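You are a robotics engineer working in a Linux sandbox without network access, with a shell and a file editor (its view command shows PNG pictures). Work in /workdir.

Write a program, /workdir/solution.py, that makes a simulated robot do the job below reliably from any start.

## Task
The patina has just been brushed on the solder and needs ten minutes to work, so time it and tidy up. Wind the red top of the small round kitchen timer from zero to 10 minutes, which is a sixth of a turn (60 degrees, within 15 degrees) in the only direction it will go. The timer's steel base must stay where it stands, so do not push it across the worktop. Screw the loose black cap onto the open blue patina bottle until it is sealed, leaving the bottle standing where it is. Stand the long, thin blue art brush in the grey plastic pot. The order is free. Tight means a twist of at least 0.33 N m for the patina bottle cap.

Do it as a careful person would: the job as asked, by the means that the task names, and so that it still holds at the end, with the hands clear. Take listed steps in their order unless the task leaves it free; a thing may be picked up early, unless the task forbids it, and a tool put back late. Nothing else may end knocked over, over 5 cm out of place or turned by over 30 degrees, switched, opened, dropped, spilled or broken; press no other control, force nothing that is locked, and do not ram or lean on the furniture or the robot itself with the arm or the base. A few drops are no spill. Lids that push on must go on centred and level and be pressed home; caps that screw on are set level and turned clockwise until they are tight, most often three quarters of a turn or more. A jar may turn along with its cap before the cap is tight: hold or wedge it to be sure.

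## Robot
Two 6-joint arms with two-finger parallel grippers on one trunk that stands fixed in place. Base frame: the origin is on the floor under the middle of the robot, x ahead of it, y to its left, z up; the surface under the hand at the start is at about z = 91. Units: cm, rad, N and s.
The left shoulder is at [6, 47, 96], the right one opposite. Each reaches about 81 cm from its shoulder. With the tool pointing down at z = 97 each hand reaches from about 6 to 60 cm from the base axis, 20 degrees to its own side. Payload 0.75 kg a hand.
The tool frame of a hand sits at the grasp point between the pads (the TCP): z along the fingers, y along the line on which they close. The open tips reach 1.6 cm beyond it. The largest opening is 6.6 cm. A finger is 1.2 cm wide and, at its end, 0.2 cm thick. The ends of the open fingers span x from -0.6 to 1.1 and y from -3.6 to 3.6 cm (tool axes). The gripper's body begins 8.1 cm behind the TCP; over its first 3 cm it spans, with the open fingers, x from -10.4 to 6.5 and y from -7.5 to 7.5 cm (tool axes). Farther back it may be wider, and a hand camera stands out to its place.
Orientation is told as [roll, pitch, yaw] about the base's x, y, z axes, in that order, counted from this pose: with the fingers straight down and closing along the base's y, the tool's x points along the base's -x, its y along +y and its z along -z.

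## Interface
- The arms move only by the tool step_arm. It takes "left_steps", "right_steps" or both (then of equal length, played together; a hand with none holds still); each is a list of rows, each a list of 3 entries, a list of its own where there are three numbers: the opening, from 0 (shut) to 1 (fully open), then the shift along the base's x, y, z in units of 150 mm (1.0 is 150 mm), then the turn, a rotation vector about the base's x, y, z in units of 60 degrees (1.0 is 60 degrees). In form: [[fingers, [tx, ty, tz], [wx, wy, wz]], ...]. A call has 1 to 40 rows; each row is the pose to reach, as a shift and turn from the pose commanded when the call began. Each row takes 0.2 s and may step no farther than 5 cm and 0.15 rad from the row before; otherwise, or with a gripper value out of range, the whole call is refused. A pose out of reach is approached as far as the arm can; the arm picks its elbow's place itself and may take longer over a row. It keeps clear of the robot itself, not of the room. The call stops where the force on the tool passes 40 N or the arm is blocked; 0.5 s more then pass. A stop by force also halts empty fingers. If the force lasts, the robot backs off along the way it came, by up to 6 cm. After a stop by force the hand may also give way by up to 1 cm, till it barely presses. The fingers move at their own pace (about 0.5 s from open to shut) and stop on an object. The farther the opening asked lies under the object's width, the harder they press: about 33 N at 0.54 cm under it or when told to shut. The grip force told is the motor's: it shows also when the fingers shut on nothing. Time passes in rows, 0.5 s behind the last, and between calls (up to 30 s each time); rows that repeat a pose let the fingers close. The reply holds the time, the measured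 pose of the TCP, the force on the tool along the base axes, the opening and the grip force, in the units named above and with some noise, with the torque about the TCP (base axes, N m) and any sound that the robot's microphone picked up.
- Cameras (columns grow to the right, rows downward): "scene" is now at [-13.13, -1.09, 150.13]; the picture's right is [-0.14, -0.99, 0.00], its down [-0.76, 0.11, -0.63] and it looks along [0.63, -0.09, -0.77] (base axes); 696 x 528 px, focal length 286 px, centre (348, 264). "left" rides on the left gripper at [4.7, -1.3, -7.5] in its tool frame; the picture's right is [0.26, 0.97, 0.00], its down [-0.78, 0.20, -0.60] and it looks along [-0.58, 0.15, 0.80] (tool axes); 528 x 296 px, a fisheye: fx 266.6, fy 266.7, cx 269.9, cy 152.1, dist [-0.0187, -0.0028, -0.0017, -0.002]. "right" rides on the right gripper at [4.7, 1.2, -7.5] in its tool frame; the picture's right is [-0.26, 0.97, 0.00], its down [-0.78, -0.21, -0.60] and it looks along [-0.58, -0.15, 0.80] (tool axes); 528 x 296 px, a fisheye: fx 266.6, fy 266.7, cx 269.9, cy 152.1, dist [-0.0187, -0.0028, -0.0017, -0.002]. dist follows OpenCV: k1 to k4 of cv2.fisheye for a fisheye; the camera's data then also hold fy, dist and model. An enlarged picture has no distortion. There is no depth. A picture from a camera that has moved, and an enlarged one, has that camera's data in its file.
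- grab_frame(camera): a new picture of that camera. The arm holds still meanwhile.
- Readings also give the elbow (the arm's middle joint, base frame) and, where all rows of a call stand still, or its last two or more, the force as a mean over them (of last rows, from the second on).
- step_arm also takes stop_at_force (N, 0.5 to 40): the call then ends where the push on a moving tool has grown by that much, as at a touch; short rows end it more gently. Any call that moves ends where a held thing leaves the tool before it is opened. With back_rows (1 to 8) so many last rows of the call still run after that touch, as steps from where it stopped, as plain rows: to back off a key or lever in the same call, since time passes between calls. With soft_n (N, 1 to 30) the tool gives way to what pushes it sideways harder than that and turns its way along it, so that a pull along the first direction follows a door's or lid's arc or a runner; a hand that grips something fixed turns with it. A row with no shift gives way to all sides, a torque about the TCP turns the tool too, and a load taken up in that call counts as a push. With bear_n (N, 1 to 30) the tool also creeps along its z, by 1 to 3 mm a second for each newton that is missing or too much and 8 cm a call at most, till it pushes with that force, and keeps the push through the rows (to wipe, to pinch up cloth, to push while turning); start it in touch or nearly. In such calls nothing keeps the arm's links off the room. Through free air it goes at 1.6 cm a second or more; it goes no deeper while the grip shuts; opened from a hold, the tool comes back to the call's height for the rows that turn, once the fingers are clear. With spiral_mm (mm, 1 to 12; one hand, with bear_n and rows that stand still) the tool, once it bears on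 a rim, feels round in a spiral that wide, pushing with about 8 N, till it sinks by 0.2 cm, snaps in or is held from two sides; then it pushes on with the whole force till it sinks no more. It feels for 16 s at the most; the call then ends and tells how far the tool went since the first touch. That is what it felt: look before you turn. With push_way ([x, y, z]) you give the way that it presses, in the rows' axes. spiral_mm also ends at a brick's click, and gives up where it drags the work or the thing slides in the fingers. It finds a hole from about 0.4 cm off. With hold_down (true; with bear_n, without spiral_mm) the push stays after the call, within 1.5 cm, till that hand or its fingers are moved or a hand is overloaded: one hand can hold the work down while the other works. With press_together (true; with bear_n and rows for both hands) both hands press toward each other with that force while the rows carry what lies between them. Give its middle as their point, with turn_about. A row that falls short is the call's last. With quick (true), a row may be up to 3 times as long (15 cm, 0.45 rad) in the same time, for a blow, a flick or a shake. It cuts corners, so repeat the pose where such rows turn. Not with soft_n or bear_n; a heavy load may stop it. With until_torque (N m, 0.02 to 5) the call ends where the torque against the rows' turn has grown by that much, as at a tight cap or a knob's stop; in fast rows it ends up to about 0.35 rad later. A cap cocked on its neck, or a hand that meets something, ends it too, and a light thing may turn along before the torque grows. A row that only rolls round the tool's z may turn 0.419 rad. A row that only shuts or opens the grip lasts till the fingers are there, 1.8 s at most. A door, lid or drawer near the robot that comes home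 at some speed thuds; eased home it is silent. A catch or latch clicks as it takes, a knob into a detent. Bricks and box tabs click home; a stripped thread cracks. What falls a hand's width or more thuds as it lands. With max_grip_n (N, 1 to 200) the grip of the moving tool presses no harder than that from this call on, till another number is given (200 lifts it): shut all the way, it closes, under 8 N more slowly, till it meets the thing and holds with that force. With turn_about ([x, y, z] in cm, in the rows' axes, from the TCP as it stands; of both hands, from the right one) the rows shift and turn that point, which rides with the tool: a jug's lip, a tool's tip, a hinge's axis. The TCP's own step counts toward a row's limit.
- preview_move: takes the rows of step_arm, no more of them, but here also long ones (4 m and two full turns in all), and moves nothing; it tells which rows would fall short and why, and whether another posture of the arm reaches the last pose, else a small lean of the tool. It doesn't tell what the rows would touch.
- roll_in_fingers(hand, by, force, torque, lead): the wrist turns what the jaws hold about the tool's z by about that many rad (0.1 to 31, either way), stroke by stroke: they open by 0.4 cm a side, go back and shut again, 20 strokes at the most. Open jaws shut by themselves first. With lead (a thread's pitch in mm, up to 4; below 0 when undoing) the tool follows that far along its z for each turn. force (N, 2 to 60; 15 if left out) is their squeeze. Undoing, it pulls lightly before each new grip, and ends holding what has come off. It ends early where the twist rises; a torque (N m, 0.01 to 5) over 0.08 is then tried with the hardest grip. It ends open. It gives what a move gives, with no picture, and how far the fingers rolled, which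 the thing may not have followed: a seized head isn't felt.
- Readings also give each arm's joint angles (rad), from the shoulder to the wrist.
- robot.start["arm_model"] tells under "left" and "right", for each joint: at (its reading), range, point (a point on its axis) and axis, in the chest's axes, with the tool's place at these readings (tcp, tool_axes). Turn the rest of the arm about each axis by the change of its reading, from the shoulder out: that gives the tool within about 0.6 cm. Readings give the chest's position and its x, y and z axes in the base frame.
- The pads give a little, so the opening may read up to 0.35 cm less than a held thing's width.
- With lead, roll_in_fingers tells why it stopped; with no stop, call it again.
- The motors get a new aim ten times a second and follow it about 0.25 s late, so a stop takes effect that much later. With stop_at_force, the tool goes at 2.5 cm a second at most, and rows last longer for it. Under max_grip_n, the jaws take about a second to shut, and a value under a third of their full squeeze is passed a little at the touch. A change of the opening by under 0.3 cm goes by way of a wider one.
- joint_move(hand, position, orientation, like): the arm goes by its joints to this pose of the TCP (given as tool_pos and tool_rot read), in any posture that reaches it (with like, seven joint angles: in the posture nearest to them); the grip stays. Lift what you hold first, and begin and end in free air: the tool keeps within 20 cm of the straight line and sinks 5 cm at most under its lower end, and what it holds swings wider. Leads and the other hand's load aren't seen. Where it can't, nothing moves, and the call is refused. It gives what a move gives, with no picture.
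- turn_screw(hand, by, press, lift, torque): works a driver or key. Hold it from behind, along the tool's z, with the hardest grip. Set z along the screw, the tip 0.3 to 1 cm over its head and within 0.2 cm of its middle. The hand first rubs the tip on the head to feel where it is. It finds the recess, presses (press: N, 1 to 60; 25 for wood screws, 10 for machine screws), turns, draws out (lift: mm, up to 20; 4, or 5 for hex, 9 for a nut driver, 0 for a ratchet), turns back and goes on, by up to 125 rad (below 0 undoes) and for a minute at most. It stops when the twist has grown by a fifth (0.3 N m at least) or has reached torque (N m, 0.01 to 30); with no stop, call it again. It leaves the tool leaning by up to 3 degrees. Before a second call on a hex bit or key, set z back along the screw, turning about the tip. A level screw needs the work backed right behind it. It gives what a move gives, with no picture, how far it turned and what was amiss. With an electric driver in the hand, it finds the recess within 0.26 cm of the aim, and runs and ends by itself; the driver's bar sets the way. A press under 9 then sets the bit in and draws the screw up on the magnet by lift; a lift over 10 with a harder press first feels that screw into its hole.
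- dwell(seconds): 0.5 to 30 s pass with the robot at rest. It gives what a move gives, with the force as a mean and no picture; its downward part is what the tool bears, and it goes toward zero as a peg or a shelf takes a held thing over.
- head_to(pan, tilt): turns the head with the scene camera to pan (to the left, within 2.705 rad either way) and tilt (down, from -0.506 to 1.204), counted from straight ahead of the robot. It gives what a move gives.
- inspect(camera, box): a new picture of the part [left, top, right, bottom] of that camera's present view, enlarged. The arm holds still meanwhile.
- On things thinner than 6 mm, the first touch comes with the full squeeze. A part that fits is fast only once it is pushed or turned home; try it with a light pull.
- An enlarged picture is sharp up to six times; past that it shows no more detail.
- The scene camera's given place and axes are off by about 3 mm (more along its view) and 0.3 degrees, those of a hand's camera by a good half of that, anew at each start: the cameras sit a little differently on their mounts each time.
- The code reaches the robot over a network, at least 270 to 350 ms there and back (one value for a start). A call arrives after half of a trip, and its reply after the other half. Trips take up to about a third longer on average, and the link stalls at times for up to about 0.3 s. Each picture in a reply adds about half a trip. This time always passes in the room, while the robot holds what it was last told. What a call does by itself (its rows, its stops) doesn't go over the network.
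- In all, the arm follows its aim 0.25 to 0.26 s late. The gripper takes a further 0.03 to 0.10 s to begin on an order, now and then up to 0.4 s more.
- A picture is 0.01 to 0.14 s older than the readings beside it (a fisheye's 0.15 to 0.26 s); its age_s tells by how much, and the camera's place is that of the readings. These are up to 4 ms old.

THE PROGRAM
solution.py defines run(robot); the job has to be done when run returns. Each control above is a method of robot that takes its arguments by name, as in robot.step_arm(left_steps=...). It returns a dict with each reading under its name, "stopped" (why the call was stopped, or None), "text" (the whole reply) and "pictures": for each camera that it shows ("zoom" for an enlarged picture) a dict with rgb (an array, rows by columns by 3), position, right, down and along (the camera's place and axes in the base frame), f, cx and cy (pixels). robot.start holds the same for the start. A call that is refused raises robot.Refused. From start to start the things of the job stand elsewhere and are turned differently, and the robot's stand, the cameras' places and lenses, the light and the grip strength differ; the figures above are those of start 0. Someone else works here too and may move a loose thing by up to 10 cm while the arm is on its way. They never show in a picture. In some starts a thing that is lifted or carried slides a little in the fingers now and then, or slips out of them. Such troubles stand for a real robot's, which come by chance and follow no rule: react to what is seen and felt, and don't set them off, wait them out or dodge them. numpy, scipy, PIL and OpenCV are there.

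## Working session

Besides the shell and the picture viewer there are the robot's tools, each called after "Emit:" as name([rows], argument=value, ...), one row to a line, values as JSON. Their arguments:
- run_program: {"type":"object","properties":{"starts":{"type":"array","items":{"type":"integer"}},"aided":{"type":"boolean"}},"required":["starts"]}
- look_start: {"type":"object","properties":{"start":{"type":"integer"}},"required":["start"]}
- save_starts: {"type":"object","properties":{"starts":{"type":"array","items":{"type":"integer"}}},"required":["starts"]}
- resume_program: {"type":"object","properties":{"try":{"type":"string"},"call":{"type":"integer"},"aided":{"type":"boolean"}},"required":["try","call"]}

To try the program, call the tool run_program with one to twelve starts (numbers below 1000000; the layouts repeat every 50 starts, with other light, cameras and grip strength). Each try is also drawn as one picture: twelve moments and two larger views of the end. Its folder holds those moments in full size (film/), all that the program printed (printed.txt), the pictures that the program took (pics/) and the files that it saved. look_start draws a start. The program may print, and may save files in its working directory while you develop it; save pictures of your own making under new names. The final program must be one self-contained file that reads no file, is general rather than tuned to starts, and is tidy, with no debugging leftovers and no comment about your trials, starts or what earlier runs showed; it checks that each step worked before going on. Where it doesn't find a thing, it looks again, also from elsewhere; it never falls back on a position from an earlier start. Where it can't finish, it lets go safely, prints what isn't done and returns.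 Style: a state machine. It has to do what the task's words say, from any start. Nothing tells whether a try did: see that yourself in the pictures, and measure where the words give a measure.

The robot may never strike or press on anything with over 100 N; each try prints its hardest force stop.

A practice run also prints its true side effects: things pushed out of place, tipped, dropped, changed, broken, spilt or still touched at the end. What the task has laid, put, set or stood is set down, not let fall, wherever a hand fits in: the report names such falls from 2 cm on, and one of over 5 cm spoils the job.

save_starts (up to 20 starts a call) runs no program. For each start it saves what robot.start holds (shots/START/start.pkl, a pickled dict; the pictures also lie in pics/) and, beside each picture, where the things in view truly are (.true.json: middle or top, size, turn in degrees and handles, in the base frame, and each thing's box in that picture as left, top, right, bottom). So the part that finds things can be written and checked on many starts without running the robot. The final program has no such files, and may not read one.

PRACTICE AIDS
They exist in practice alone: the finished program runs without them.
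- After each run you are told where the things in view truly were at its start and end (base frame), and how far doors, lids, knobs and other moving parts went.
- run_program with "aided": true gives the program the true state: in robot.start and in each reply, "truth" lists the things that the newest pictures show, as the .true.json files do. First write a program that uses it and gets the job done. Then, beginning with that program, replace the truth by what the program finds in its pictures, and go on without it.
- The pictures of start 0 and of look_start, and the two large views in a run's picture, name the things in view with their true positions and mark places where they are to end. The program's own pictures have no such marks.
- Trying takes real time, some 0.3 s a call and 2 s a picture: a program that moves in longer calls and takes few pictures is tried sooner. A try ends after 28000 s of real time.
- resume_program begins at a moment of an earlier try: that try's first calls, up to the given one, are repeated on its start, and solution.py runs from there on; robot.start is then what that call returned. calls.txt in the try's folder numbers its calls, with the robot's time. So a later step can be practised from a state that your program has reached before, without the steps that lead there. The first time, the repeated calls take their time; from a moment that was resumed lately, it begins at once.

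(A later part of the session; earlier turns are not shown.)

```bash
cd /workdir && cat src/things.py | grep -v "# DEV"
```

```text
# ---------------------------------------------------------------- finding the things


def ramp(value, low, high):
    return np.clip((value - low) / (high - low), 0.0, 1.0)


def hues(view):
    """How much each pixel has of each thing's colour, after balancing on the worktop's brown."""
    if view.hues is None:
        pixels = view.rgb[::3, ::3].astype(np.float32)
        brown = is_brown(pixels)
        neutral = np.float32([180, 135, 80])
        gain = neutral / (np.median(pixels[brown], axis=0) + 1) if brown.sum() > 300 else np.float32(1)
        balanced = cv2.GaussianBlur(view.rgb.astype(np.float32) * gain, (0, 0), 0.6)
        r, g, b = np.log(balanced + 15).transpose(2, 0, 1)
        view.hues = {
            "red": np.maximum(ramp(r - g, 0.5, 1.1) * ramp(b - g, -0.9, -0.5), ramp(r - g, 0.85, 1.25)),
            "blue": ramp(b - r, 0.05, 0.45) * ramp(g - r, 0.0, 0.15) * ramp(b, 3.8, 4.3),
            "grey": ramp(b - r, -0.6, -0.25) * ramp(b - r, 0.45, 0.25) * ramp(abs(r - g), 0.3, 0.18)
                    * ramp(g, 3.9, 4.3) * ramp(g, 5.55, 5.25),
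            "black": ramp(np.maximum(balanced[..., 0], balanced[..., 2]), 135, 55),
            "shade": ramp(g, 5.5, 4.2),
        }
    return view.hues


class Round:
    """A thing of revolution.

    core: colour, radius and height of a ball that fills its most telling part.
    parts: convex parts, each a colour and rings (radius, height).
    bulk: upright cylinders (radius, height) that enclose it.
    """

    def __init__(self, core, parts, bulk):
        self.core, self.parts, self.bulk = core, parts, bulk


POT_FLOOR, POT_RIM = 0.4, 10.0
BOTTLE_SHOULDER = ("blue", [(2.55, 9.55), (2.52, 10.6), (1.66, 12.1)])
TIMER = Round(("red", 2.5, 5.5), [("red", [(3.1, 4.85), (2.86, 5.55), (1.9, 6.2)])], [(3.1, 6.2)])
CAP = Round(("black", 1.55, 0.8), [("black", [(1.55, 0.1), (1.52, 1.58)])], [(1.55, 1.6)])
POT = Round(("grey", 3.2, 5.5), [("grey", [(2.8, 0.2), (3.68, 9.9)])], [(3.7, 10.0)])
OPEN_BOTTLE = Round(("blue", 2.2, 11.3),
                    [BOTTLE_SHOULDER, ("blue", [(1.23, 13.22), (1.22, 14.83)]),
                     ("black", [(1.5, 13.0), (1.55, 13.13)]), ("shade", [(1.09, 14.83)])],
                    [(2.6, 11.5), (1.6, 14.8)])
CAPPED_BOTTLE = Round(("blue", 2.2, 11.3), [BOTTLE_SHOULDER, ("black", [(1.55, 13.05), (1.52, 15.3)])],
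                      [(2.6, 11.5), (1.6, 15.4)])


def circle(xy, radius, height, count=48):
    angles = np.arange(count) * 2 * np.pi / count
    return above(xy, height) + radius * np.column_stack([np.cos(angles), np.sin(angles), 0 * angles])


def outline(view, xy, rings, count=48):
    """Evenly spaced points on the outline of a convex part, and its normals in the picture."""
    points = np.vstack([circle(xy, *ring) for ring in rings])
    pixels = view.project(points)
    order = cv2.convexHull(pixels.astype(np.float32), returnPoints=False).ravel()
    order = np.append(order, order[0])
    run = np.append(0, np.cumsum(np.linalg.norm(np.diff(pixels[order], axis=0), axis=1)))
    steps = np.arange(count) * run[-1] / count
    edge = np.column_stack([np.interp(steps, run, axis) for axis in points[order].T])
    pixels = view.project(edge)
    tangent = np.roll(pixels, -1, axis=0) - np.roll(pixels, 1, axis=0)
    normals = tangent[:, ::-1] * (1, -1)
    return edge, normals / (np.linalg.norm(normals, axis=1, keepdims=True) + 1e-9)


def edge_strength(image, pixels, normals, offsets, width):
    """How much the image drops from inside to outside at each offset along each normal."""
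    def at(shift):
        return sample(image, pixels[:, None] + normals[:, None] * (offsets + shift)[None, :, None])

    return sum(at(-k * width) - at(k * width) for k in (0.35, 0.7, 1.0)) / 3


def colour_patch(view, shape, xy):
    """How well the view shows a patch of the shape's colour and size at each place of a grid."""
    colour, radius, height = shape.core
    centres = np.concatenate([xy, np.full_like(xy[..., :1], TABLE_Z + height)], axis=-1)
    across = unit(np.cross(centres - view.pose.p, EX))
    upward = unit(np.cross(centres - view.pose.p, across))
    score = 0.0
    for angle in np.arange(8) * np.pi / 4:
        spoke = radius * (np.cos(angle) * across + np.sin(angle) * upward)
        inner, outer = view.project(centres + 0.55 * spoke), view.project(centres + 1.7 * spoke)
        score += (sample(hues(view)[colour], inner) - sample(hues(view)[colour], outer)) * view.shows(inner)
    return score / 8


def likely_places(view, shape, near=None):
    """The places on the worktop, or near one place, where the shape's colour shows best."""
    grid = np.stack(np.mgrid[18:72:0.5, -54:56:0.5], axis=-1)
    score = cv2.GaussianBlur(colour_patch(view, shape, grid), (0, 0), 1.0)
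    peaks = (score == cv2.dilate(score, np.ones((15, 15)))) & (score > 0.2)
    if near is not None:
        peaks &= np.linalg.norm(grid - near, axis=-1) < 14
    return grid[peaks][np.argsort(-score[peaks])[:3]]


def fit_round(view, shape, xy, search=1.5):
    """Fits a shape's outline near xy. Gives its place and the share of the outline that is seen."""
    xy = np.array(xy[:2], float)
    per_cm = view.focal[0] / np.linalg.norm(above(xy, shape.parts[0][1][-1][1]) - view.pose.p)
    width = max(2.0, 0.12 * per_cm)
    for reach in (search, 0.25, 0.06):
        steps = np.linspace(-reach, reach, 25)
        shifts = np.stack(np.meshgrid(steps, steps), axis=-1).reshape(-1, 2)
        offsets = np.linspace(-2.5, 2.5, 121) * reach * per_cm
        scores = []
        for colour, rings in shape.parts:
            edge, normals = outline(view, xy, rings)
            pixels = view.project(edge)
            strength = edge_strength(hues(view)[colour], pixels, normals, offsets,
                                     max(width, reach * per_cm / 6))
            strength *= view.shows(pixels)[:, None]
            slope = np.column_stack([np.sum((view.project(edge + 0.1 * axis) - pixels) * normals, axis=1)
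                                     for axis in (EX, EY)]) / 0.1
            index = np.clip(np.round(slope @ shifts.T / (offsets[1] - offsets[0])) + 60, 0, 120)
            scores.append(np.take_along_axis(strength, index.astype(int), axis=1))
        scores = np.maximum(np.vstack(scores), 0)
        best = np.argmax(scores.sum(axis=0))
        xy = xy + shifts[best]
    return xy, float(np.mean(scores[:, best] > 0.22))


def outline_kept(before, after, part, xy):
    """The share of a part's visible outline that lies on the same pixels in two pictures."""
    colour, rings = part
    xy, _ = fit_round(before, Round(None, [part], None), xy)
    edge, normals = outline(before, xy, rings, 96)
    pixels, offsets = before.project(edge), np.linspace(-8, 8, 65)
    first, second = [edge_strength(hues(view)[colour], pixels, normals, offsets, 2.0) for view in (before, after)]
    visible = (first.max(axis=1) > 0.3) & before.shows(pixels)
    kept = (second.max(axis=1) > 0.2) & (np.abs(offsets[first.argmax(axis=1)] - offsets[second.argmax(axis=1)]) < 1.3)
    return np.sum(visible & kept) / max(visible.sum(), 1)


def fit_held_cap(view, guess, swivel):
    """Fits the pose of the held cap (origin under its middle) in the tool's frame; it may swivel by so much."""
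    image = cv2.GaussianBlur(np.sqrt(view.rgb.astype(np.float32) + 10) / 4, (0, 0), 1.0)
    spokes = np.array([heading(angle) for angle in np.arange(72) * np.pi / 36])
    sight = unit(guess(EZ) - view.pose.p)
    facing = spokes @ unit((guess.R.T @ -sight) * (1, 1, 0))
    top, bottom = spokes[facing < (1.1 if swivel else -0.4)], spokes[facing > 0.5]
    model = np.vstack([1.48 * top + 1.58 * EZ, 1.54 * bottom + 0.03 * EZ])
    along = np.cross(EZ, np.vstack([top, bottom]))
    per_cm = view.focal[0] / np.linalg.norm(guess(EZ) - view.pose.p)

    def moved(pose, x):
        axes = rot_y(x[3]) @ pose.R
        return Pose(pose(EZ) + x[0] * np.cross(sight, EY) + x[1] * EY + x[2] * sight - axes[:, 2], axes)

    pose = guess
    for reach, counts in (((0.9, 0.45, 0.6, 0), (37, 19, 7, 1)), ((0.08, 0.06, 0.3, swivel), (9, 7, 9, 11)),
                          ((0.03, 0.02, 0.12, 0.3 * swivel), (13, 7, 13, 9))):
        shifts = np.stack(np.meshgrid(*[np.linspace(-r, r, n) for r, n in zip(reach, counts)]), -1).reshape(-1, 4)
        pixels = view.project(pose(model))
        normals = unit((view.project(pose(model + 0.02 * along)) - pixels)[:, ::-1] * (1, -1))
        slope = np.column_stack([np.sum((view.project(moved(pose, step)(model)) - pixels) * normals, axis=1)
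                                 for step in np.eye(4) * 0.02]) / 0.02
        wanted = slope @ shifts.T
        offsets = np.linspace(-1, 1, 201) * np.abs(wanted).max()
        width = max(0.045, reach[0] / 12) * per_cm
        strength = np.linalg.norm(edge_strength(image, pixels, normals, offsets, width), axis=-1)
        index = np.round(wanted / (offsets[1] - offsets[0])).astype(int) + 100
        scores = np.take_along_axis(np.sqrt(strength), index, axis=1)
        best = np.argmax(scores.sum(axis=0))
        pose = moved(pose, shifts[best])
    return pose, float(np.mean(scores[:, best] > 0.4))


BRUSH_LENGTH, HANDLE_LENGTH, BRUSH_RADIUS = 22.5, 16.6, 0.45


class Brush:
    """The tip of the brush's handle and the direction from it to the bristles."""

    def __init__(self, tip, axis):
        self.tip, self.axis = np.array(tip, float), unit(axis)

    def at(self, distance):
        return self.tip + np.multiply.outer(distance, self.axis)

    def moved(self, pose):
        return Brush(pose(self.tip), pose.R @ self.axis)

    def gap(self, other):
        return max(np.linalg.norm(self.at(end) - other.at(end)) for end in (0, HANDLE_LENGTH))


def handle_width(distance):
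    return np.interp(distance, [0, 4, 13.5, HANDLE_LENGTH], [0.25, 0.48, 0.8, 0.6], left=0, right=0)


def match_handle(view, line):
    """The brush whose tapering handle best explains the blue along a line, and how many cm of it show."""
    distances, across = np.arange(-20, 20, 0.2), np.linspace(-1.0, 1.0, 41)
    points = line.at(distances)[:, None]
    pixels = view.project(points + across[:, None] * unit(np.cross(line.axis, points - view.pose.p)))
    blue = sample(hues(view)["blue"], pixels)
    hidden = np.maximum(blue, is_brown(sample(view.rgb, pixels)))[:, 14:27].mean(axis=1) < 0.25
    in_sight = view.shows(pixels).all(axis=1) & ~hidden
    ways = np.array(list(product(np.arange(-17, 17, 0.1), (1, -1))))
    from_tip = (distances - ways[:, :1]) * ways[:, 1:]
    errors = np.minimum(np.abs(0.05 * blue.sum(axis=1) - handle_width(from_tip)), 0.5) * in_sight
    best = np.argmin(errors.sum(axis=1))
    shown = np.sum(in_sight & (handle_width(from_tip[best]) > 0))
    misfit = errors[best, np.abs(from_tip[best] - HANDLE_LENGTH / 2) < 11].sum() / max(shown, 1)
    start, sense = ways[best]
    return Brush(line.at(start), sense * line.axis), 0.2 * shown * ramp(misfit, 0.25, 0.12)


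def find_brush(views, least, near=None):
    """The lying brush, if at least so many cm of its handle show in one of the views, anywhere or near a place."""
    found = [(None, least)]
    for view in views:
        _, labels, stats, _ = cv2.connectedComponentsWithStats((hues(view)["blue"] > 0.5).astype(np.uint8))
        for label in np.flatnonzero(stats[1:, cv2.CC_STAT_AREA] > 60) + 1:
            points = view.on_plane(np.argwhere(labels == label)[:, ::-1], BRUSH_RADIUS)[:, :2]
            dx, dy, x, y = cv2.fitLine(points.astype(np.float32), cv2.DIST_HUBER, 0.6, 0.01, 0.001).ravel()
            if np.ptp(points @ (dx, dy)) > 4.0:
                brush, shown = match_handle(view, Brush(above((x, y), BRUSH_RADIUS), (dx, dy, 0)))
                if near is None or brush.gap(near) < 2.0:
                    found.append((brush, shown))
    return max(found, key=lambda match: match[1])[0]


def handle_shows(view, brush, distances):
    """How much the brush's line looks like a thin blue stick at these distances from its tip."""
    points = brush.at(distances)[None]
    side = unit(np.cross(brush.axis, points - view.pose.p))
    on, left, right = [sample(hues(view)["blue"], view.project(points + k * side)) for k in (0, 0.9, -0.9)]
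    return np.clip(on - np.maximum(left, right), 0, 1)[0]


def fit_held_brush(view, tool, held):
    """The brush in the tool's frame, allowing for a slide and a swivel between the pads; None if unseen."""
    pads = held.at(-held.tip[0] / held.axis[0])
    distances = np.arange(-3.0, HANDLE_LENGTH + 3.0, 0.25)
    sign = np.where((distances > 0) & (distances < HANDLE_LENGTH), 1, -1)
    side = unit(np.cross(tool.R @ held.axis, tool.p - view.pose.p))
    fits = []
    for slide, swivel, aside in product(np.linspace(-3, 3, 21), np.linspace(-0.7, 0.7, 57), np.linspace(-0.6, 0.6, 5)):
        axis = rot_y(swivel) @ held.axis
        guess = Brush(pads - (np.linalg.norm(pads - held.tip) + slide) * axis, axis)
        shows = handle_shows(view, guess.moved(tool.shifted(aside * side)), distances)
        fits.append((shows @ sign - 0.8 * abs(slide) - 20 * abs(swivel) - 2 * abs(aside),
                     np.mean(shows[sign > 0]), guess))
    _, shown, best = max(fits, key=lambda fit: fit[0])
    return best if shown > 0.35 else None


def stands_in_pot(view, pot):
    """Whether a blue handle that leans on the rim shows against the pot's mouth and goes on above it."""
    distances, best = np.linspace(6.0, 15.5, 39), 0.0
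    for foot, rim in product(circle(pot, 2.2, 0.5, 12), circle(pot, 3.0, POT_RIM, 48)):
        brush = Brush(foot, rim - foot)
        seen_at = view.on_plane(view.project(brush.at(distances)), POT_RIM)
        in_mouth = np.linalg.norm(seen_at[:, :2] - pot, axis=1) < 3.3
        if np.linalg.norm((rim - foot)[:2]) > 3.5 and in_mouth.sum() > 4:
            shows = handle_shows(view, brush, distances)
            best = max(best, min(shows[in_mouth].mean(), shows[distances > 11.5].mean()))
    return best > 0.45


def timer_side(view, xy, heights):
    """The side of the timer that faces the camera, unrolled at two columns a degree."""
    facing = np.arctan2(*(view.pose.p[:2] - xy)[::-1])
    spokes = np.array([heading(facing + angle) for angle in np.radians(np.arange(-66, 66, 0.5))])
    points = np.array([above(xy, height) + 3.1 * spokes for height in heights])
    return np.log(sample(view.rgb, view.project(points)).astype(np.float32) + 20)


class Dial:
    """The marks on the timer's scale, and the angle of the base's pointer if that is in sight."""

    def __init__(self, view, xy):
        scale = timer_side(view, xy, np.linspace(3.6, 4.7, 23))[..., 1]
        self.marks = cv2.GaussianBlur(scale, (0, 0), 3.0, sigmaY=1.5) - cv2.blur(scale, (45, 5))
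        base = timer_side(view, xy, np.linspace(2.4, 3.0, 7)).mean(axis=0)
        redness = base[:, 0] - base[:, 1]
        seen = redness.max() > np.median(redness) + 0.4
        self.pointer = np.radians(np.argmax(redness) / 2) if seen else None

    def turn_since(self, earlier, expected):
        """How far the scale has turned clockwise on the base; as its marks repeat, near ties go to expected."""
        shifts = np.arange(-40, 161)
        size = self.marks.shape[1]
        match = np.array([np.corrcoef(earlier.marks[:, max(k, 0):size + min(k, 0)].ravel(),
                                      self.marks[:, max(-k, 0):size - max(k, 0)].ravel())[0, 1] for k in shifts])
        angles = np.radians(shifts / 2)
        turned = angles[np.argmax(match + 0.3 * (np.abs(angles - expected) < np.radians(8)))]
        if self.pointer is not None and earlier.pointer is not None:
            turned -= earlier.pointer - self.pointer
        return float(turned)


def fit_mount(view, hand):
    """Where a hand's camera sits, from the outline of its fully open fingertips; None if unclear."""
    nominal = CAMERA_MOUNT[hand]
    points, normals = [], []
    for side, (front, back) in ((-SIDE[hand], (0.31, 0.41)), (SIDE[hand], (0.25, 0.72))):
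        corners = np.array([[0.83 - front, 4.29], [0.83, 3.29], [-0.19, 3.35], [-1.19, 3.35 + back]])
        for a, b in zip(corners, corners[1:]):
            inward = unit([b[1] - a[1], a[0] - b[0]])
            points += [(x, side * y, 1.6) for x, y in np.linspace(a, b, 12)[1:-1]]
            normals += [(inward[0], side * inward[1], 0.0)] * 10
    points, normals = np.array(points), np.array(normals)
    light = np.log(view.rgb[..., 0].astype(np.float32) + 60)
    view.pose = nominal
    shift = np.zeros(3)
    for reach in (0.6, 0.1):
        steps = np.linspace(-reach, reach, 21)
        shifts = shift + np.stack(np.meshgrid(steps, steps, steps), axis=-1).reshape(-1, 1, 3)
        contrast = sum(sample(light, view.project(points - shifts - gap * normals))
                       - sample(light, view.project(points - shifts + gap * normals)) for gap in (0.03, 0.07))
        best = np.argmax(np.clip(contrast, 0, 2).sum(axis=1))
        shift = shifts[best, 0]
    sight = unit(1.6 * EZ - nominal.p)
    shift = shift - 0.6 * (shift @ sight) * sight
    return nominal.shifted(shift) if np.mean(contrast[best] > 0.5) > 0.75 else None
```

```bash
cd /workdir && python3 dev/lint.py | tail -3; cp solution.py dev/final_v4.py
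```

```text
undefined set()
attr never loaded set()
[]
```

Emit:
run_program(starts=[450,453,454,455,457,462,467,472,476,477,484,485])

```text
start 450: the program ran to its end; ended at 385 s after 274 calls; force stops 0; side effects: none; picture: runs/043_start450/film.png
truly, at the start (base frame, cm): timer dial middle [36.9, 5.0, 95.8], turned to 0.0 degrees (shut 0.0, open 355.0); patina bottle middle [50.2, -22.7, 98.4], turned -128.0 degrees; patina brush middle [68.0, 33.5, 91.5], turned -2.0 degrees; brush pot top [44.2, 29.3, 91.4], turned -25.0 degrees; kitchen timer middle [36.9, 5.0, 92.7], turned 147.0 degrees; brush pot middle [44.2, 29.3, 96.0], turned -25.0 degrees; patina bottle cap middle [42.0, -30.0, 91.8], turned -90.0 degrees; heart suncatcher middle [59.3, 12.0, 91.2], turned -82.0 degrees; supply unit drawer middle [51.4, 8.0, 78.8], slid to 0.0 (shut 0.0, open 47.5); leaf suncatcher middle [61.9, 23.5, 91.2], turned -96.0 degrees
truly, at the end (base frame, cm): timer dial middle [36.9, 5.1, 95.8], turned to 59.8 degrees (shut 0.0, open 355.0); patina bottle middle [49.7, -22.7, 98.4], turned -130.0 degrees; patina brush middle [45.2, 26.5, 101.3], turned -72.0 degrees; brush pot top [44.2, 29.3, 91.4], turned -25.0 degrees; kitchen timer middle [36.9, 5.1, 92.7], turned 145.0 degrees; brush pot middle [44.2, 29.3, 96.0], turned -25.0 degrees; grinder switch middle [55.9, 69.4, 95.7], turned to -7.0 degrees (shut -7.0, open 7.0); patina bottle cap middle [49.7, -22.7, 105.4], turned 32.0 degrees
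truly, parts that move: timer dial turns from 0 (shut) to 355 (open) degrees: 0 at the start, 0 to 61.5 on the way, 59.8 at the end; supply unit drawer slides from 0 (shut) to 475 (open) mm: 0 at the start, 0 to 0 on the way, 0 at the end; grinder switch turns from -7 (shut) to 7 (open) degrees: -7 at the start, -7 to -7 on the way, -7 at the end; towel unit drawer slides from 0 (shut) to 475 (open) mm: 0 at the start, 0 to 0 on the way, 0 at the end; spray trigger turns from 0 (shut) to 20 (open) degrees: -0 at the start, -0 to -0 on the way, -0 at the end; top tool unit drawer slides from 0 (shut) to 475 (open) mm: 0 at the start, 0 to 0 on the way, 0 at the end; light box power button slides from 0 (shut) to 2 (open) mm: -0 at the start, -0 to -0 on the way, -0 at the end
The cap is tight at 0.68 N m
PICK_BRUSH: the brush is not where it was

start 453: the program ran to its end; ended at 320 s after 216 calls; force stops 0; side effects: none; picture: runs/043_start453/film.png
truly, at the start (base frame, cm): timer dial middle [48.8, -4.5, 95.8], turned to 0.0 degrees (shut 0.0, open 355.0); patina bottle middle [31.5, -25.5, 98.4], turned 130.0 degrees; patina brush middle [68.0, 38.5, 91.5], turned -2.0 degrees; brush pot top [44.5, 37.9, 91.4], turned -54.0 degrees; kitchen timer middle [48.8, -4.5, 92.7], turned -68.0 degrees; patina bottle cap middle [42.0, -25.0, 91.8], turned -90.0 degrees; brush pot middle [44.5, 37.9, 96.0], turned -54.0 degrees; heart suncatcher middle [59.3, 17.0, 91.2], turned -82.0 degrees
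truly, at the end (base frame, cm): timer dial middle [48.8, -4.5, 95.8], turned to 61.7 degrees (shut 0.0, open 355.0); patina bottle middle [31.5, -25.6, 98.4], turned 120.0 degrees; patina brush middle [46.2, 35.5, 101.3], turned -53.0 degrees; brush pot top [44.5, 37.9, 91.4], turned -54.0 degrees; kitchen timer middle [48.8, -4.5, 92.7], turned -68.0 degrees; patina bottle cap middle [31.5, -25.6, 105.4], turned -3.0 degrees; brush pot middle [44.5, 37.9, 96.0], turned -54.0 degrees; grinder switch middle [55.9, 74.4, 95.7], turned to -7.0 degrees (shut -7.0, open 7.0)
truly, parts that move: timer dial turns from 0 (shut) to 355 (open) degrees: 0 at the start, 0 to 63.4 on the way, 61.7 at the end; grinder switch turns from -7 (shut) to 7 (open) degrees: -7 at the start, -7 to -7 on the way, -7 at the end; towel unit drawer slides from 0 (shut) to 475 (open) mm: 0 at the start, 0 to 0 on the way, 0 at the end; supply unit drawer slides from 0 (shut) to 475 (open) mm: 0 at the start, 0 to 0 on the way, 0 at the end; spray trigger turns from 0 (shut) to 20 (open) degrees: -0 at the start, -0 to -0 on the way, -0 at the end; light box power button slides from 0 (shut) to 2 (open) mm: -0 at the start, -0 to -0 on the way, -0 at the end; top tool unit drawer slides from 0 (shut) to 475 (open) mm: 0 at the start, 0 to 0 on the way, 0 at the end
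The cap is tight at 0.68 N m

start 454: the program ran to its end; ended at 305 s after 209 calls; force stops 0; side effects: none; picture: runs/043_start454/film.png
truly, at the start (base frame, cm): timer dial middle [28.9, 12.6, 95.8], turned to 0.0 degrees (shut 0.0, open 355.0); patina bottle middle [44.6, -23.1, 98.4], turned 127.0 degrees; patina brush middle [62.9, 40.1, 91.5], turned 177.0 degrees; brush pot top [38.4, 29.0, 91.4], turned 83.0 degrees; kitchen timer middle [28.9, 12.6, 92.7], turned 158.0 degrees; brush pot middle [38.4, 29.0, 96.0], turned 83.0 degrees; patina bottle cap middle [37.0, -25.0, 91.8], turned -90.0 degrees; heart suncatcher middle [54.3, 17.0, 91.2], turned -82.0 degrees; leaf suncatcher middle [56.9, 28.4, 91.2], turned -96.0 degrees; supply unit drawer middle [46.4, 13.0, 78.8], slid to 0.0 (shut 0.0, open 47.5)
truly, at the end (base frame, cm): timer dial middle [29.1, 12.5, 95.8], turned to 58.1 degrees (shut 0.0, open 355.0); patina bottle middle [44.2, -23.4, 98.4], turned 121.0 degrees; patina brush middle [40.4, 26.8, 101.3], turned -53.0 degrees; brush pot top [38.4, 29.0, 91.4], turned 83.0 degrees; kitchen timer middle [29.1, 12.5, 92.7], turned 155.0 degrees; brush pot middle [38.4, 29.0, 96.0], turned 83.0 degrees; patina bottle cap middle [44.2, -23.4, 105.4], turned -120.0 degrees; grinder switch middle [50.9, 74.4, 95.7], turned to -7.0 degrees (shut -7.0, open 7.0)
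truly, parts that move: timer dial turns from 0 (shut) to 355 (open) degrees: 0 at the start, 0 to 61.2 on the way, 58.1 at the end; supply unit drawer slides from 0 (shut) to 475 (open) mm: 0 at the start, 0 to 0 on the way, 0 at the end; towel unit drawer slides from 0 (shut) to 475 (open) mm: 0 at the start, 0 to 0 on the way, 0 at the end; grinder switch turns from -7 (shut) to 7 (open) degrees: -7 at the start, -7 to -7 on the way, -7 at the end; spray trigger turns from 0 (shut) to 20 (open) degrees: -0 at the start, -0 to -0 on the way, -0 at the end; light box power button slides from 0 (shut) to 2 (open) mm: -0 at the start, -0 to -0 on the way, -0 at the end; top tool unit drawer slides from 0 (shut) to 475 (open) mm: 0 at the start, 0 to 0 on the way, 0 at the end
The cap is tight at 0.57 N m

start 455: the program ran to its end; ended at 359 s after 240 calls; force stops 0; side effects: none; picture: runs/043_start455/film.png
truly, at the start (base frame, cm): timer dial middle [27.6, 5.9, 95.8], turned to 0.0 degrees (shut 0.0, open 355.0); patina bottle middle [49.5, -6.8, 98.4], turned -45.0 degrees; patina brush middle [63.0, 38.5, 91.5], turned -2.0 degrees; brush pot top [41.8, 21.0, 91.4], turned -50.0 degrees; kitchen timer middle [27.6, 5.9, 92.7], turned 25.0 degrees; brush pot middle [41.8, 21.0, 96.0], turned -50.0 degrees; patina bottle cap middle [37.0, -25.0, 91.8], turned -90.0 degrees; heart suncatcher middle [54.3, 17.0, 91.2], turned -82.0 degrees; leaf suncatcher middle [56.9, 28.5, 91.2], turned -96.0 degrees; supply unit drawer middle [46.4, 13.0, 78.8], slid to 0.0 (shut 0.0, open 47.5); bluebird suncatcher middle [66.3, -58.2, 92.3], turned -88.0 degrees
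truly, at the end (base frame, cm): timer dial middle [27.8, 6.0, 95.8], turned to 61.9 degrees (shut 0.0, open 355.0); patina bottle middle [49.2, -7.2, 98.4], turned -57.0 degrees; patina brush middle [43.0, 18.3, 101.3], turned -67.0 degrees; brush pot top [41.8, 21.0, 91.4], turned -50.0 degrees; kitchen timer middle [27.8, 6.0, 92.7], turned 25.0 degrees; grinder switch middle [50.9, 74.4, 95.7], turned to -7.0 degrees (shut -7.0, open 7.0)
truly, parts that move: timer dial turns from 0 (shut) to 355 (open) degrees: 0 at the start, 0 to 63.6 on the way, 61.9 at the end; supply unit drawer slides from 0 (shut) to 475 (open) mm: 0 at the start, 0 to 0 on the way, 0 at the end; grinder switch turns from -7 (shut) to 7 (open) degrees: -7 at the start, -7 to -7 on the way, -7 at the end; towel unit drawer slides from 0 (shut) to 475 (open) mm: 0 at the start, 0 to 0 on the way, 0 at the end; spray trigger turns from 0 (shut) to 20 (open) degrees: -0 at the start, -0 to -0 on the way, -0 at the end; top tool unit drawer slides from 0 (shut) to 475 (open) mm: 0 at the start, 0 to 0 on the way, 0 at the end; diamond bit turns from 0 (shut) to 360 (open) degrees: 0 at the start, 0 to 0 on the way, 0 at the end; light box power button slides from 0 (shut) to 2 (open) mm: -0 at the start, -0 to -0 on the way, -0 at the end
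The cap is tight at 0.64 N m

start 457: the program ran to its end; ended at 312 s after 228 calls; force stops 0; side effects: none; picture: runs/043_start457/film.png
truly, at the start (base frame, cm): timer dial middle [41.6, 6.4, 95.8], turned to 0.0 degrees (shut 0.0, open 355.0); patina bottle middle [30.3, -19.4, 98.4], turned -127.0 degrees; patina brush middle [63.0, 43.5, 91.5], turned -2.0 degrees; brush pot top [31.6, 41.5, 91.4], turned 165.0 degrees; kitchen timer middle [41.6, 6.4, 92.7], turned 72.0 degrees; brush pot middle [31.6, 41.5, 96.0], turned 165.0 degrees; patina bottle cap middle [37.0, -20.0, 91.8], turned -90.0 degrees; heart suncatcher middle [54.3, 22.0, 91.2], turned -82.0 degrees; leaf suncatcher middle [56.9, 33.5, 91.2], turned -96.0 degrees; bluebird suncatcher middle [66.3, -53.2, 92.3], turned -88.0 degrees; supply unit drawer middle [46.4, 18.0, 78.8], slid to 0.0 (shut 0.0, open 47.5)
truly, at the end (base frame, cm): timer dial middle [41.6, 6.5, 95.8], turned to 61.5 degrees (shut 0.0, open 355.0); patina bottle middle [30.1, -19.5, 98.4], turned -130.0 degrees; patina brush middle [33.1, 39.0, 101.3], turned -55.0 degrees; brush pot top [31.6, 41.5, 91.4], turned 165.0 degrees; kitchen timer middle [41.6, 6.5, 92.7], turned 71.0 degrees; brush pot middle [31.6, 41.5, 96.0], turned 165.0 degrees; patina bottle cap middle [30.1, -19.5, 105.4], turned -67.0 degrees; grinder switch middle [50.9, 79.4, 95.7], turned to -7.0 degrees (shut -7.0, open 7.0)
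truly, parts that move: timer dial turns from 0 (shut) to 355 (open) degrees: 0 at the start, 0 to 63 on the way, 61.5 at the end; supply unit drawer slides from 0 (shut) to 475 (open) mm: 0 at the start, 0 to 0 on the way, 0 at the end; grinder switch turns from -7 (shut) to 7 (open) degrees: -7 at the start, -7 to -7 on the way, -7 at the end; towel unit drawer slides from 0 (shut) to 475 (open) mm: 0 at the start, 0 to 0 on the way, 0 at the end; spray trigger turns from 0 (shut) to 20 (open) degrees: -0 at the start, -0 to -0 on the way, -0 at the end; top tool unit drawer slides from 0 (shut) to 475 (open) mm: 0 at the start, 0 to 0 on the way, 0 at the end; light box power button slides from 0 (shut) to 2 (open) mm: -0 at the start, -0 to -0 on the way, -0 at the end
The cap is tight at 0.66 N m

start 462: the program ran to its end; ended at 376 s after 264 calls; force stops 0; side effects: none; picture: runs/043_start462/film.png
truly, at the start (base frame, cm): timer dial middle [28.0, -12.9, 95.8], turned to 0.0 degrees (shut 0.0, open 355.0); patina bottle middle [27.9, -30.4, 98.4], turned -74.0 degrees; patina brush middle [63.0, 28.5, 91.5], turned -2.0 degrees; brush pot top [28.8, 24.8, 91.4], turned -63.0 degrees; kitchen timer middle [28.0, -12.9, 92.7], turned -128.0 degrees; patina bottle cap middle [37.0, -35.0, 91.8], turned -90.0 degrees; brush pot middle [28.8, 24.8, 96.0], turned -63.0 degrees; grinder switch middle [50.9, 64.4, 95.7], turned to -7.0 degrees (shut -7.0, open 7.0); blue glass with a burr middle [58.6, 71.5, 100.1], turned -80.0 degrees; top tool unit drawer middle [46.2, 53.0, 78.5], slid to 0.0 (shut 0.0, open 47.5); light box middle [64.5, 44.0, 92.1], turned 0.0 degrees; towel unit drawer middle [46.4, -37.0, 78.8], slid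 to 0.0 (shut 0.0, open 47.5)
truly, at the end (base frame, cm): timer dial middle [28.0, -12.9, 95.8], turned to 61.4 degrees (shut 0.0, open 355.0); patina bottle middle [27.7, -30.5, 98.4], turned -75.0 degrees; patina brush middle [30.8, 22.6, 101.3], turned -51.0 degrees; brush pot top [28.8, 24.8, 91.4], turned -63.0 degrees; kitchen timer middle [28.0, -12.9, 92.7], turned -128.0 degrees; patina bottle cap middle [27.7, -30.5, 105.4], turned 31.0 degrees; grinder switch middle [50.9, 64.4, 95.7], turned to -7.0 degrees (shut -7.0, open 7.0); brush pot middle [28.8, 24.8, 96.0], turned -63.0 degrees; blue glass with a burr middle [58.6, 71.5, 100.1], turned -80.0 degrees
truly, parts that move: timer dial turns from 0 (shut) to 355 (open) degrees: 0 at the start, 0 to 63 on the way, 61.4 at the end; grinder switch turns from -7 (shut) to 7 (open) degrees: -7 at the start, -7 to -7 on the way, -7 at the end; top tool unit drawer slides from 0 (shut) to 475 (open) mm: 0 at the start, 0 to 0 on the way, 0 at the end; towel unit drawer slides from 0 (shut) to 475 (open) mm: 0 at the start, 0 to 0 on the way, 0 at the end; supply unit drawer slides from 0 (shut) to 475 (open) mm: 0 at the start, 0 to 0 on the way, 0 at the end; light box power button slides from 0 (shut) to 2 (open) mm: -0 at the start, -0 to -0 on the way, -0 at the end; spray trigger turns from 0 (shut) to 20 (open) degrees: -0 at the start, -0 to -0 on the way, -0 at the end; diamond bit turns from 0 (shut) to 360 (open) degrees: 0 at the start, 0 to 0 on the way, 0 at the end
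The cap is tight at 0.63 N m

start 467: the program ran to its end; ended at 306 s after 222 calls; force stops 0; side effects: none; picture: runs/043_start467/film.png
truly, at the start (base frame, cm): timer dial middle [26.8, -4.8, 95.8], turned to 0.0 degrees (shut 0.0, open 355.0); patina bottle middle [30.3, -22.2, 98.4], turned -133.0 degrees; patina brush middle [65.2, 40.5, 91.5], turned -180.0 degrees; brush pot top [34.4, 33.8, 91.4], turned 161.0 degrees; kitchen timer middle [26.8, -4.8, 92.7], turned -71.0 degrees; patina bottle cap middle [37.0, -25.0, 91.8], turned -90.0 degrees; brush pot middle [34.4, 33.8, 96.0], turned 161.0 degrees; heart suncatcher middle [54.3, 17.0, 91.2], turned -82.0 degrees; leaf suncatcher middle [56.9, 28.4, 91.2], turned -96.0 degrees; supply unit drawer middle [46.4, 13.0, 78.8], slid to 0.0 (shut 0.0, open 47.5)
truly, at the end (base frame, cm): timer dial middle [26.7, -4.9, 95.8], turned to 61.4 degrees (shut 0.0, open 355.0); patina bottle middle [30.0, -22.0, 98.4], turned -139.0 degrees; patina brush middle [36.4, 31.5, 101.3], turned -55.0 degrees; brush pot top [34.4, 33.8, 91.4], turned 162.0 degrees; kitchen timer middle [26.7, -4.9, 92.7], turned -71.0 degrees; brush pot middle [34.4, 33.8, 96.0], turned 162.0 degrees; patina bottle cap middle [30.0, -22.0, 105.4], turned 105.0 degrees; grinder switch middle [50.9, 74.4, 95.7], turned to -7.0 degrees (shut -7.0, open 7.0)
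truly, parts that move: timer dial turns from 0 (shut) to 355 (open) degrees: 0 at the start, 0 to 63 on the way, 61.4 at the end; supply unit drawer slides from 0 (shut) to 475 (open) mm: 0 at the start, 0 to 0 on the way, 0 at the end; towel unit drawer slides from 0 (shut) to 475 (open) mm: 0 at the start, 0 to 0 on the way, 0 at the end; grinder switch turns from -7 (shut) to 7 (open) degrees: -7 at the start, -7 to -7 on the way, -7 at the end; spray trigger turns from 0 (shut) to 20 (open) degrees: -0 at the start, -0 to -0 on the way, -0 at the end; light box power button slides from 0 (shut) to 2 (open) mm: -0 at the start, -0 to -0 on the way, -0 at the end; top tool unit drawer slides from 0 (shut) to 475 (open) mm: 0 at the start, 0 to 0 on the way, 0 at the end
The cap is tight at 0.56 N m

start 472: the program ran to its end; ended at 346 s after 227 calls; force stops 0; side effects: none; picture: runs/043_start472/film.png
truly, at the start (base frame, cm): timer dial middle [37.9, 3.5, 95.8], turned to 0.0 degrees (shut 0.0, open 355.0); patina bottle middle [36.5, -3.8, 98.4], turned -177.0 degrees; patina brush middle [63.0, 38.5, 91.5], turned -2.0 degrees; brush pot top [36.9, 36.4, 91.4], turned 90.0 degrees; kitchen timer middle [37.9, 3.5, 92.7], turned -177.0 degrees; brush pot middle [36.9, 36.4, 96.0], turned 90.0 degrees; patina bottle cap middle [37.0, -25.0, 91.8], turned -90.0 degrees; heart suncatcher middle [54.3, 17.0, 91.2], turned -82.0 degrees; leaf suncatcher middle [56.9, 28.5, 91.2], turned -96.0 degrees; supply unit drawer middle [46.4, 13.0, 78.8], slid to 0.0 (shut 0.0, open 47.5); bluebird suncatcher middle [66.3, -58.2, 92.3], turned -88.0 degrees
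truly, at the end (base frame, cm): timer dial middle [38.1, 3.5, 95.8], turned to 61.9 degrees (shut 0.0, open 355.0); patina bottle middle [36.4, -4.0, 98.4], turned 177.0 degrees; patina brush middle [38.4, 33.9, 101.3], turned -51.0 degrees; brush pot top [36.9, 36.4, 91.4], turned 90.0 degrees; kitchen timer middle [38.1, 3.5, 92.7], turned -176.0 degrees; brush pot middle [36.9, 36.4, 96.0], turned 90.0 degrees; grinder switch middle [50.9, 74.4, 95.7], turned to -7.0 degrees (shut -7.0, open 7.0)
truly, parts that move: timer dial turns from 0 (shut) to 355 (open) degrees: 0 at the start, 0 to 63.6 on the way, 61.9 at the end; supply unit drawer slides from 0 (shut) to 475 (open) mm: 0 at the start, 0 to 0 on the way, 0 at the end; grinder switch turns from -7 (shut) to 7 (open) degrees: -7 at the start, -7 to -7 on the way, -7 at the end; towel unit drawer slides from 0 (shut) to 475 (open) mm: 0 at the start, 0 to 0 on the way, 0 at the end; spray trigger turns from 0 (shut) to 20 (open) degrees: -0 at the start, -0 to -0 on the way, -0 at the end; top tool unit drawer slides from 0 (shut) to 475 (open) mm: 0 at the start, 0 to 0 on the way, 0 at the end; light box power button slides from 0 (shut) to 2 (open) mm: -0 at the start, -0 to -0 on the way, -0 at the end; diamond bit turns from 0 (shut) to 360 (open) degrees: 0 at the start, 0 to 0 on the way, 0 at the end
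The cap is tight at 0.63 N m

start 476: the program ran to its end; ended at 391 s after 267 calls; force stops 0; side effects: none; picture: runs/043_start476/film.png
truly, at the start (base frame, cm): timer dial middle [39.1, -16.5, 95.8], turned to 0.0 degrees (shut 0.0, open 355.0); patina bottle middle [45.5, -34.8, 98.4], turned 163.0 degrees; patina brush middle [63.0, 28.5, 91.5], turned -2.0 degrees; brush pot top [36.7, 17.9, 91.4], turned 72.0 degrees; kitchen timer middle [39.1, -16.5, 92.7], turned -80.0 degrees; patina bottle cap middle [37.0, -35.0, 91.8], turned -90.0 degrees; grinder switch middle [50.9, 64.4, 95.7], turned to -7.0 degrees (shut -7.0, open 7.0); brush pot middle [36.7, 17.9, 96.0], turned 72.0 degrees; blue glass with a burr middle [58.5, 71.5, 100.1], turned -80.0 degrees; top tool unit drawer middle [46.2, 53.0, 78.5], slid to 0.0 (shut 0.0, open 47.5); light box middle [64.5, 44.0, 92.1], turned 0.0 degrees; towel unit drawer middle [46.4, -37.0, 78.8], slid to 0.0 (shut 0.0, open 47.5)
truly, at the end (base frame, cm): timer dial middle [39.0, -16.6, 95.8], turned to 62.0 degrees (shut 0.0, open 355.0); patina bottle middle [45.8, -34.8, 98.4], turned 145.0 degrees; patina brush middle [39.4, 16.6, 101.3], turned -21.0 degrees; brush pot top [36.7, 17.9, 91.4], turned 72.0 degrees; kitchen timer middle [39.0, -16.6, 92.7], turned -80.0 degrees; patina bottle cap middle [45.8, -34.8, 105.4], turned -139.0 degrees; grinder switch middle [50.9, 64.4, 95.7], turned to -7.0 degrees (shut -7.0, open 7.0); blue glass with a burr middle [58.5, 71.5, 100.1], turned -80.0 degrees
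truly, parts that move: timer dial turns from 0 (shut) to 355 (open) degrees: 0 at the start, 0 to 63.5 on the way, 62 at the end; grinder switch turns from -7 (shut) to 7 (open) degrees: -7 at the start, -7 to -7 on the way, -7 at the end; top tool unit drawer slides from 0 (shut) to 475 (open) mm: 0 at the start, 0 to 0 on the way, 0 at the end; towel unit drawer slides from 0 (shut) to 475 (open) mm: 0 at the start, 0 to 0 on the way, 0 at the end; supply unit drawer slides from 0 (shut) to 475 (open) mm: 0 at the start, 0 to 0 on the way, 0 at the end; light box power button slides from 0 (shut) to 2 (open) mm: -0 at the start, -0 to -0 on the way, -0 at the end; spray trigger turns from 0 (shut) to 20 (open) degrees: -0 at the start, -0 to -0 on the way, -0 at the end; diamond bit turns from 0 (shut) to 360 (open) degrees: 0 at the start, 0 to 0 on the way, 0 at the end
The cap is tight at 0.63 N m

start 477: the program ran to its end; ended at 321 s after 221 calls; force stops 0; side effects: none; picture: runs/043_start477/film.png
truly, at the start (base frame, cm): timer dial middle [44.0, 11.1, 95.8], turned to 0.0 degrees (shut 0.0, open 355.0); patina bottle middle [28.0, -20.7, 98.4], turned -138.0 degrees; patina brush middle [63.0, 38.5, 91.5], turned -2.0 degrees; brush pot top [29.7, 22.3, 91.4], turned -60.0 degrees; kitchen timer middle [44.0, 11.1, 92.7], turned -20.0 degrees; brush pot middle [29.7, 22.3, 96.0], turned -60.0 degrees; patina bottle cap middle [37.0, -25.0, 91.8], turned -90.0 degrees; heart suncatcher middle [54.3, 17.0, 91.2], turned -82.0 degrees; supply unit drawer middle [46.4, 13.0, 78.8], slid to 0.0 (shut 0.0, open 47.5); leaf suncatcher middle [56.9, 28.5, 91.2], turned -96.0 degrees
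truly, at the end (base frame, cm): timer dial middle [43.9, 11.2, 95.8], turned to 58.4 degrees (shut 0.0, open 355.0); patina bottle middle [28.1, -20.8, 98.4], turned -147.0 degrees; patina brush middle [30.9, 19.6, 101.3], turned -70.0 degrees; brush pot top [29.7, 22.3, 91.4], turned -60.0 degrees; kitchen timer middle [43.9, 11.2, 92.7], turned -22.0 degrees; patina bottle cap middle [28.1, -20.8, 105.4], turned 96.0 degrees; grinder switch middle [50.9, 74.4, 95.7], turned to -7.0 degrees (shut -7.0, open 7.0); brush pot middle [29.7, 22.3, 96.0], turned -60.0 degrees
truly, parts that move: timer dial turns from 0 (shut) to 355 (open) degrees: 0 at the start, 0 to 67.2 on the way, 58.4 at the end; supply unit drawer slides from 0 (shut) to 475 (open) mm: 0 at the start, 0 to 0 on the way, 0 at the end; grinder switch turns from -7 (shut) to 7 (open) degrees: -7 at the start, -7 to -7 on the way, -7 at the end; towel unit drawer slides from 0 (shut) to 475 (open) mm: 0 at the start, 0 to 0 on the way, 0 at the end; spray trigger turns from 0 (shut) to 20 (open) degrees: -0 at the start, -0 to -0 on the way, -0 at the end; top tool unit drawer slides from 0 (shut) to 475 (open) mm: 0 at the start, 0 to 0 on the way, 0 at the end; light box power button slides from 0 (shut) to 2 (open) mm: -0 at the start, -0 to -0 on the way, -0 at the end; diamond bit turns from 0 (shut) to 360 (open) degrees: 0 at the start, 0 to 0 on the way, 0 at the end
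The cap is tight at 0.55 N m

start 484: the program ran to its end; ended at 437 s after 288 calls; force stops 0; side effects: none; picture: runs/043_start484/film.png
truly, at the start (base frame, cm): timer dial middle [56.7, -9.9, 95.8], turned to 0.0 degrees (shut 0.0, open 355.0); patina bottle middle [31.5, -38.6, 98.4], turned 54.0 degrees; patina brush middle [68.0, 23.5, 91.5], turned -2.0 degrees; brush pot top [38.1, 21.5, 91.4], turned 51.0 degrees; kitchen timer middle [56.7, -9.9, 92.7], turned -26.0 degrees; patina bottle cap middle [42.0, -40.0, 91.8], turned -90.0 degrees; brush pot middle [38.1, 21.5, 96.0], turned 51.0 degrees; grinder switch middle [55.9, 59.4, 95.7], turned to -7.0 degrees (shut -7.0, open 7.0); blue glass with a burr middle [63.6, 66.5, 100.1], turned -80.0 degrees
truly, at the end (base frame, cm): timer dial middle [56.5, -10.1, 95.8], turned to 64.9 degrees (shut 0.0, open 355.0); patina bottle middle [31.1, -38.7, 98.4], turned 50.0 degrees; patina brush middle [40.7, 20.0, 101.4], turned -21.0 degrees; brush pot top [38.1, 21.5, 91.4], turned 51.0 degrees; kitchen timer middle [56.5, -10.1, 92.7], turned -24.0 degrees; patina bottle cap middle [31.1, -38.7, 105.4], turned -11.0 degrees; grinder switch middle [55.9, 59.4, 95.7], turned to -7.0 degrees (shut -7.0, open 7.0); brush pot middle [38.1, 21.5, 96.0], turned 51.0 degrees; blue glass with a burr middle [63.6, 66.5, 100.1], turned -80.0 degrees
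truly, parts that move: timer dial turns from 0 (shut) to 355 (open) degrees: 0 at the start, 0 to 66.4 on the way, 64.9 at the end; grinder switch turns from -7 (shut) to 7 (open) degrees: -7 at the start, -7 to -7 on the way, -7 at the end; towel unit drawer slides from 0 (shut) to 475 (open) mm: 0 at the start, 0 to 0 on the way, 0 at the end; supply unit drawer slides from 0 (shut) to 475 (open) mm: 0 at the start, 0 to 0 on the way, 0 at the end; top tool unit drawer slides from 0 (shut) to 475 (open) mm: 0 at the start, 0 to 0 on the way, 0 at the end; spray trigger turns from 0 (shut) to 20 (open) degrees: -0 at the start, -0 to -0 on the way, -0 at the end; diamond bit turns from 0 (shut) to 360 (open) degrees: 0 at the start, 0 to 0 on the way, 0 at the end; light box power button slides from 0 (shut) to 2 (open) mm: -0 at the start, -0 to -0 on the way, -0 at the end
The cap is tight at 0.59 N m

start 485: the program ran to its end; ended at 436 s after 306 calls; force stops 0; side effects: none; picture: runs/043_start485/film.png
truly, at the start (base frame, cm): timer dial middle [40.4, -7.2, 95.8], turned to 0.0 degrees (shut 0.0, open 355.0); patina bottle middle [45.1, -24.4, 98.4], turned 45.0 degrees; patina brush middle [63.0, 33.5, 91.5], turned -2.0 degrees; brush pot top [33.6, 24.8, 91.4], turned -127.0 degrees; kitchen timer middle [40.4, -7.2, 92.7], turned -38.0 degrees; brush pot middle [33.6, 24.8, 96.0], turned -127.0 degrees; patina bottle cap middle [37.0, -30.0, 91.8], turned -90.0 degrees; heart suncatcher middle [54.3, 12.0, 91.2], turned -82.0 degrees; leaf suncatcher middle [56.9, 23.5, 91.2], turned -96.0 degrees; supply unit drawer middle [46.4, 8.0, 78.8], slid to 0.0 (shut 0.0, open 47.5); towel unit drawer middle [46.4, -32.0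, 78.8], slid to 0.0 (shut 0.0, open 47.5); stained paper towel middle [63.5, -30.5, 91.1], its own corners [[49.3, -19.5, 91.0], [49.9, -42.2, 91.1], [77.7, -41.5, 91.2], [77.1, -18.8, 91.1]], 100% lying open
truly, at the end (base frame, cm): timer dial middle [40.5, -7.4, 95.8], turned to 56.3 degrees (shut 0.0, open 355.0); patina bottle middle [44.7, -24.7, 98.4], turned 32.0 degrees; patina brush middle [35.4, 22.4, 101.3], turned -52.0 degrees; brush pot top [33.6, 24.8, 91.4], turned -127.0 degrees; kitchen timer middle [40.5, -7.4, 92.7], turned -43.0 degrees; grinder switch middle [50.9, 69.4, 95.7], turned to -7.0 degrees (shut -7.0, open 7.0); patina bottle cap middle [44.7, -24.7, 105.4], turned -147.0 degrees; brush pot middle [33.6, 24.8, 96.0], turned -127.0 degrees; blue glass with a burr middle [58.5, 76.5, 100.1], turned -80.0 degrees
truly, parts that move: timer dial turns from 0 (shut) to 355 (open) degrees: 0 at the start, 0 to 58 on the way, 56.3 at the end; supply unit drawer slides from 0 (shut) to 475 (open) mm: 0 at the start, 0 to 0 on the way, 0 at the end; towel unit drawer slides from 0 (shut) to 475 (open) mm: 0 at the start, 0 to 0 on the way, 0 at the end; grinder switch turns from -7 (shut) to 7 (open) degrees: -7 at the start, -7 to -7 on the way, -7 at the end; spray trigger turns from 0 (shut) to 20 (open) degrees: -0 at the start, -0 to -0 on the way, -0 at the end; light box power button slides from 0 (shut) to 2 (open) mm: -0 at the start, -0 to -0 on the way, -0 at the end; top tool unit drawer slides from 0 (shut) to 475 (open) mm: 0 at the start, 0 to 0 on the way, 0 at the end
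The cap is tight at 0.71 N m
PICK_BRUSH: the brush is not where it was
```

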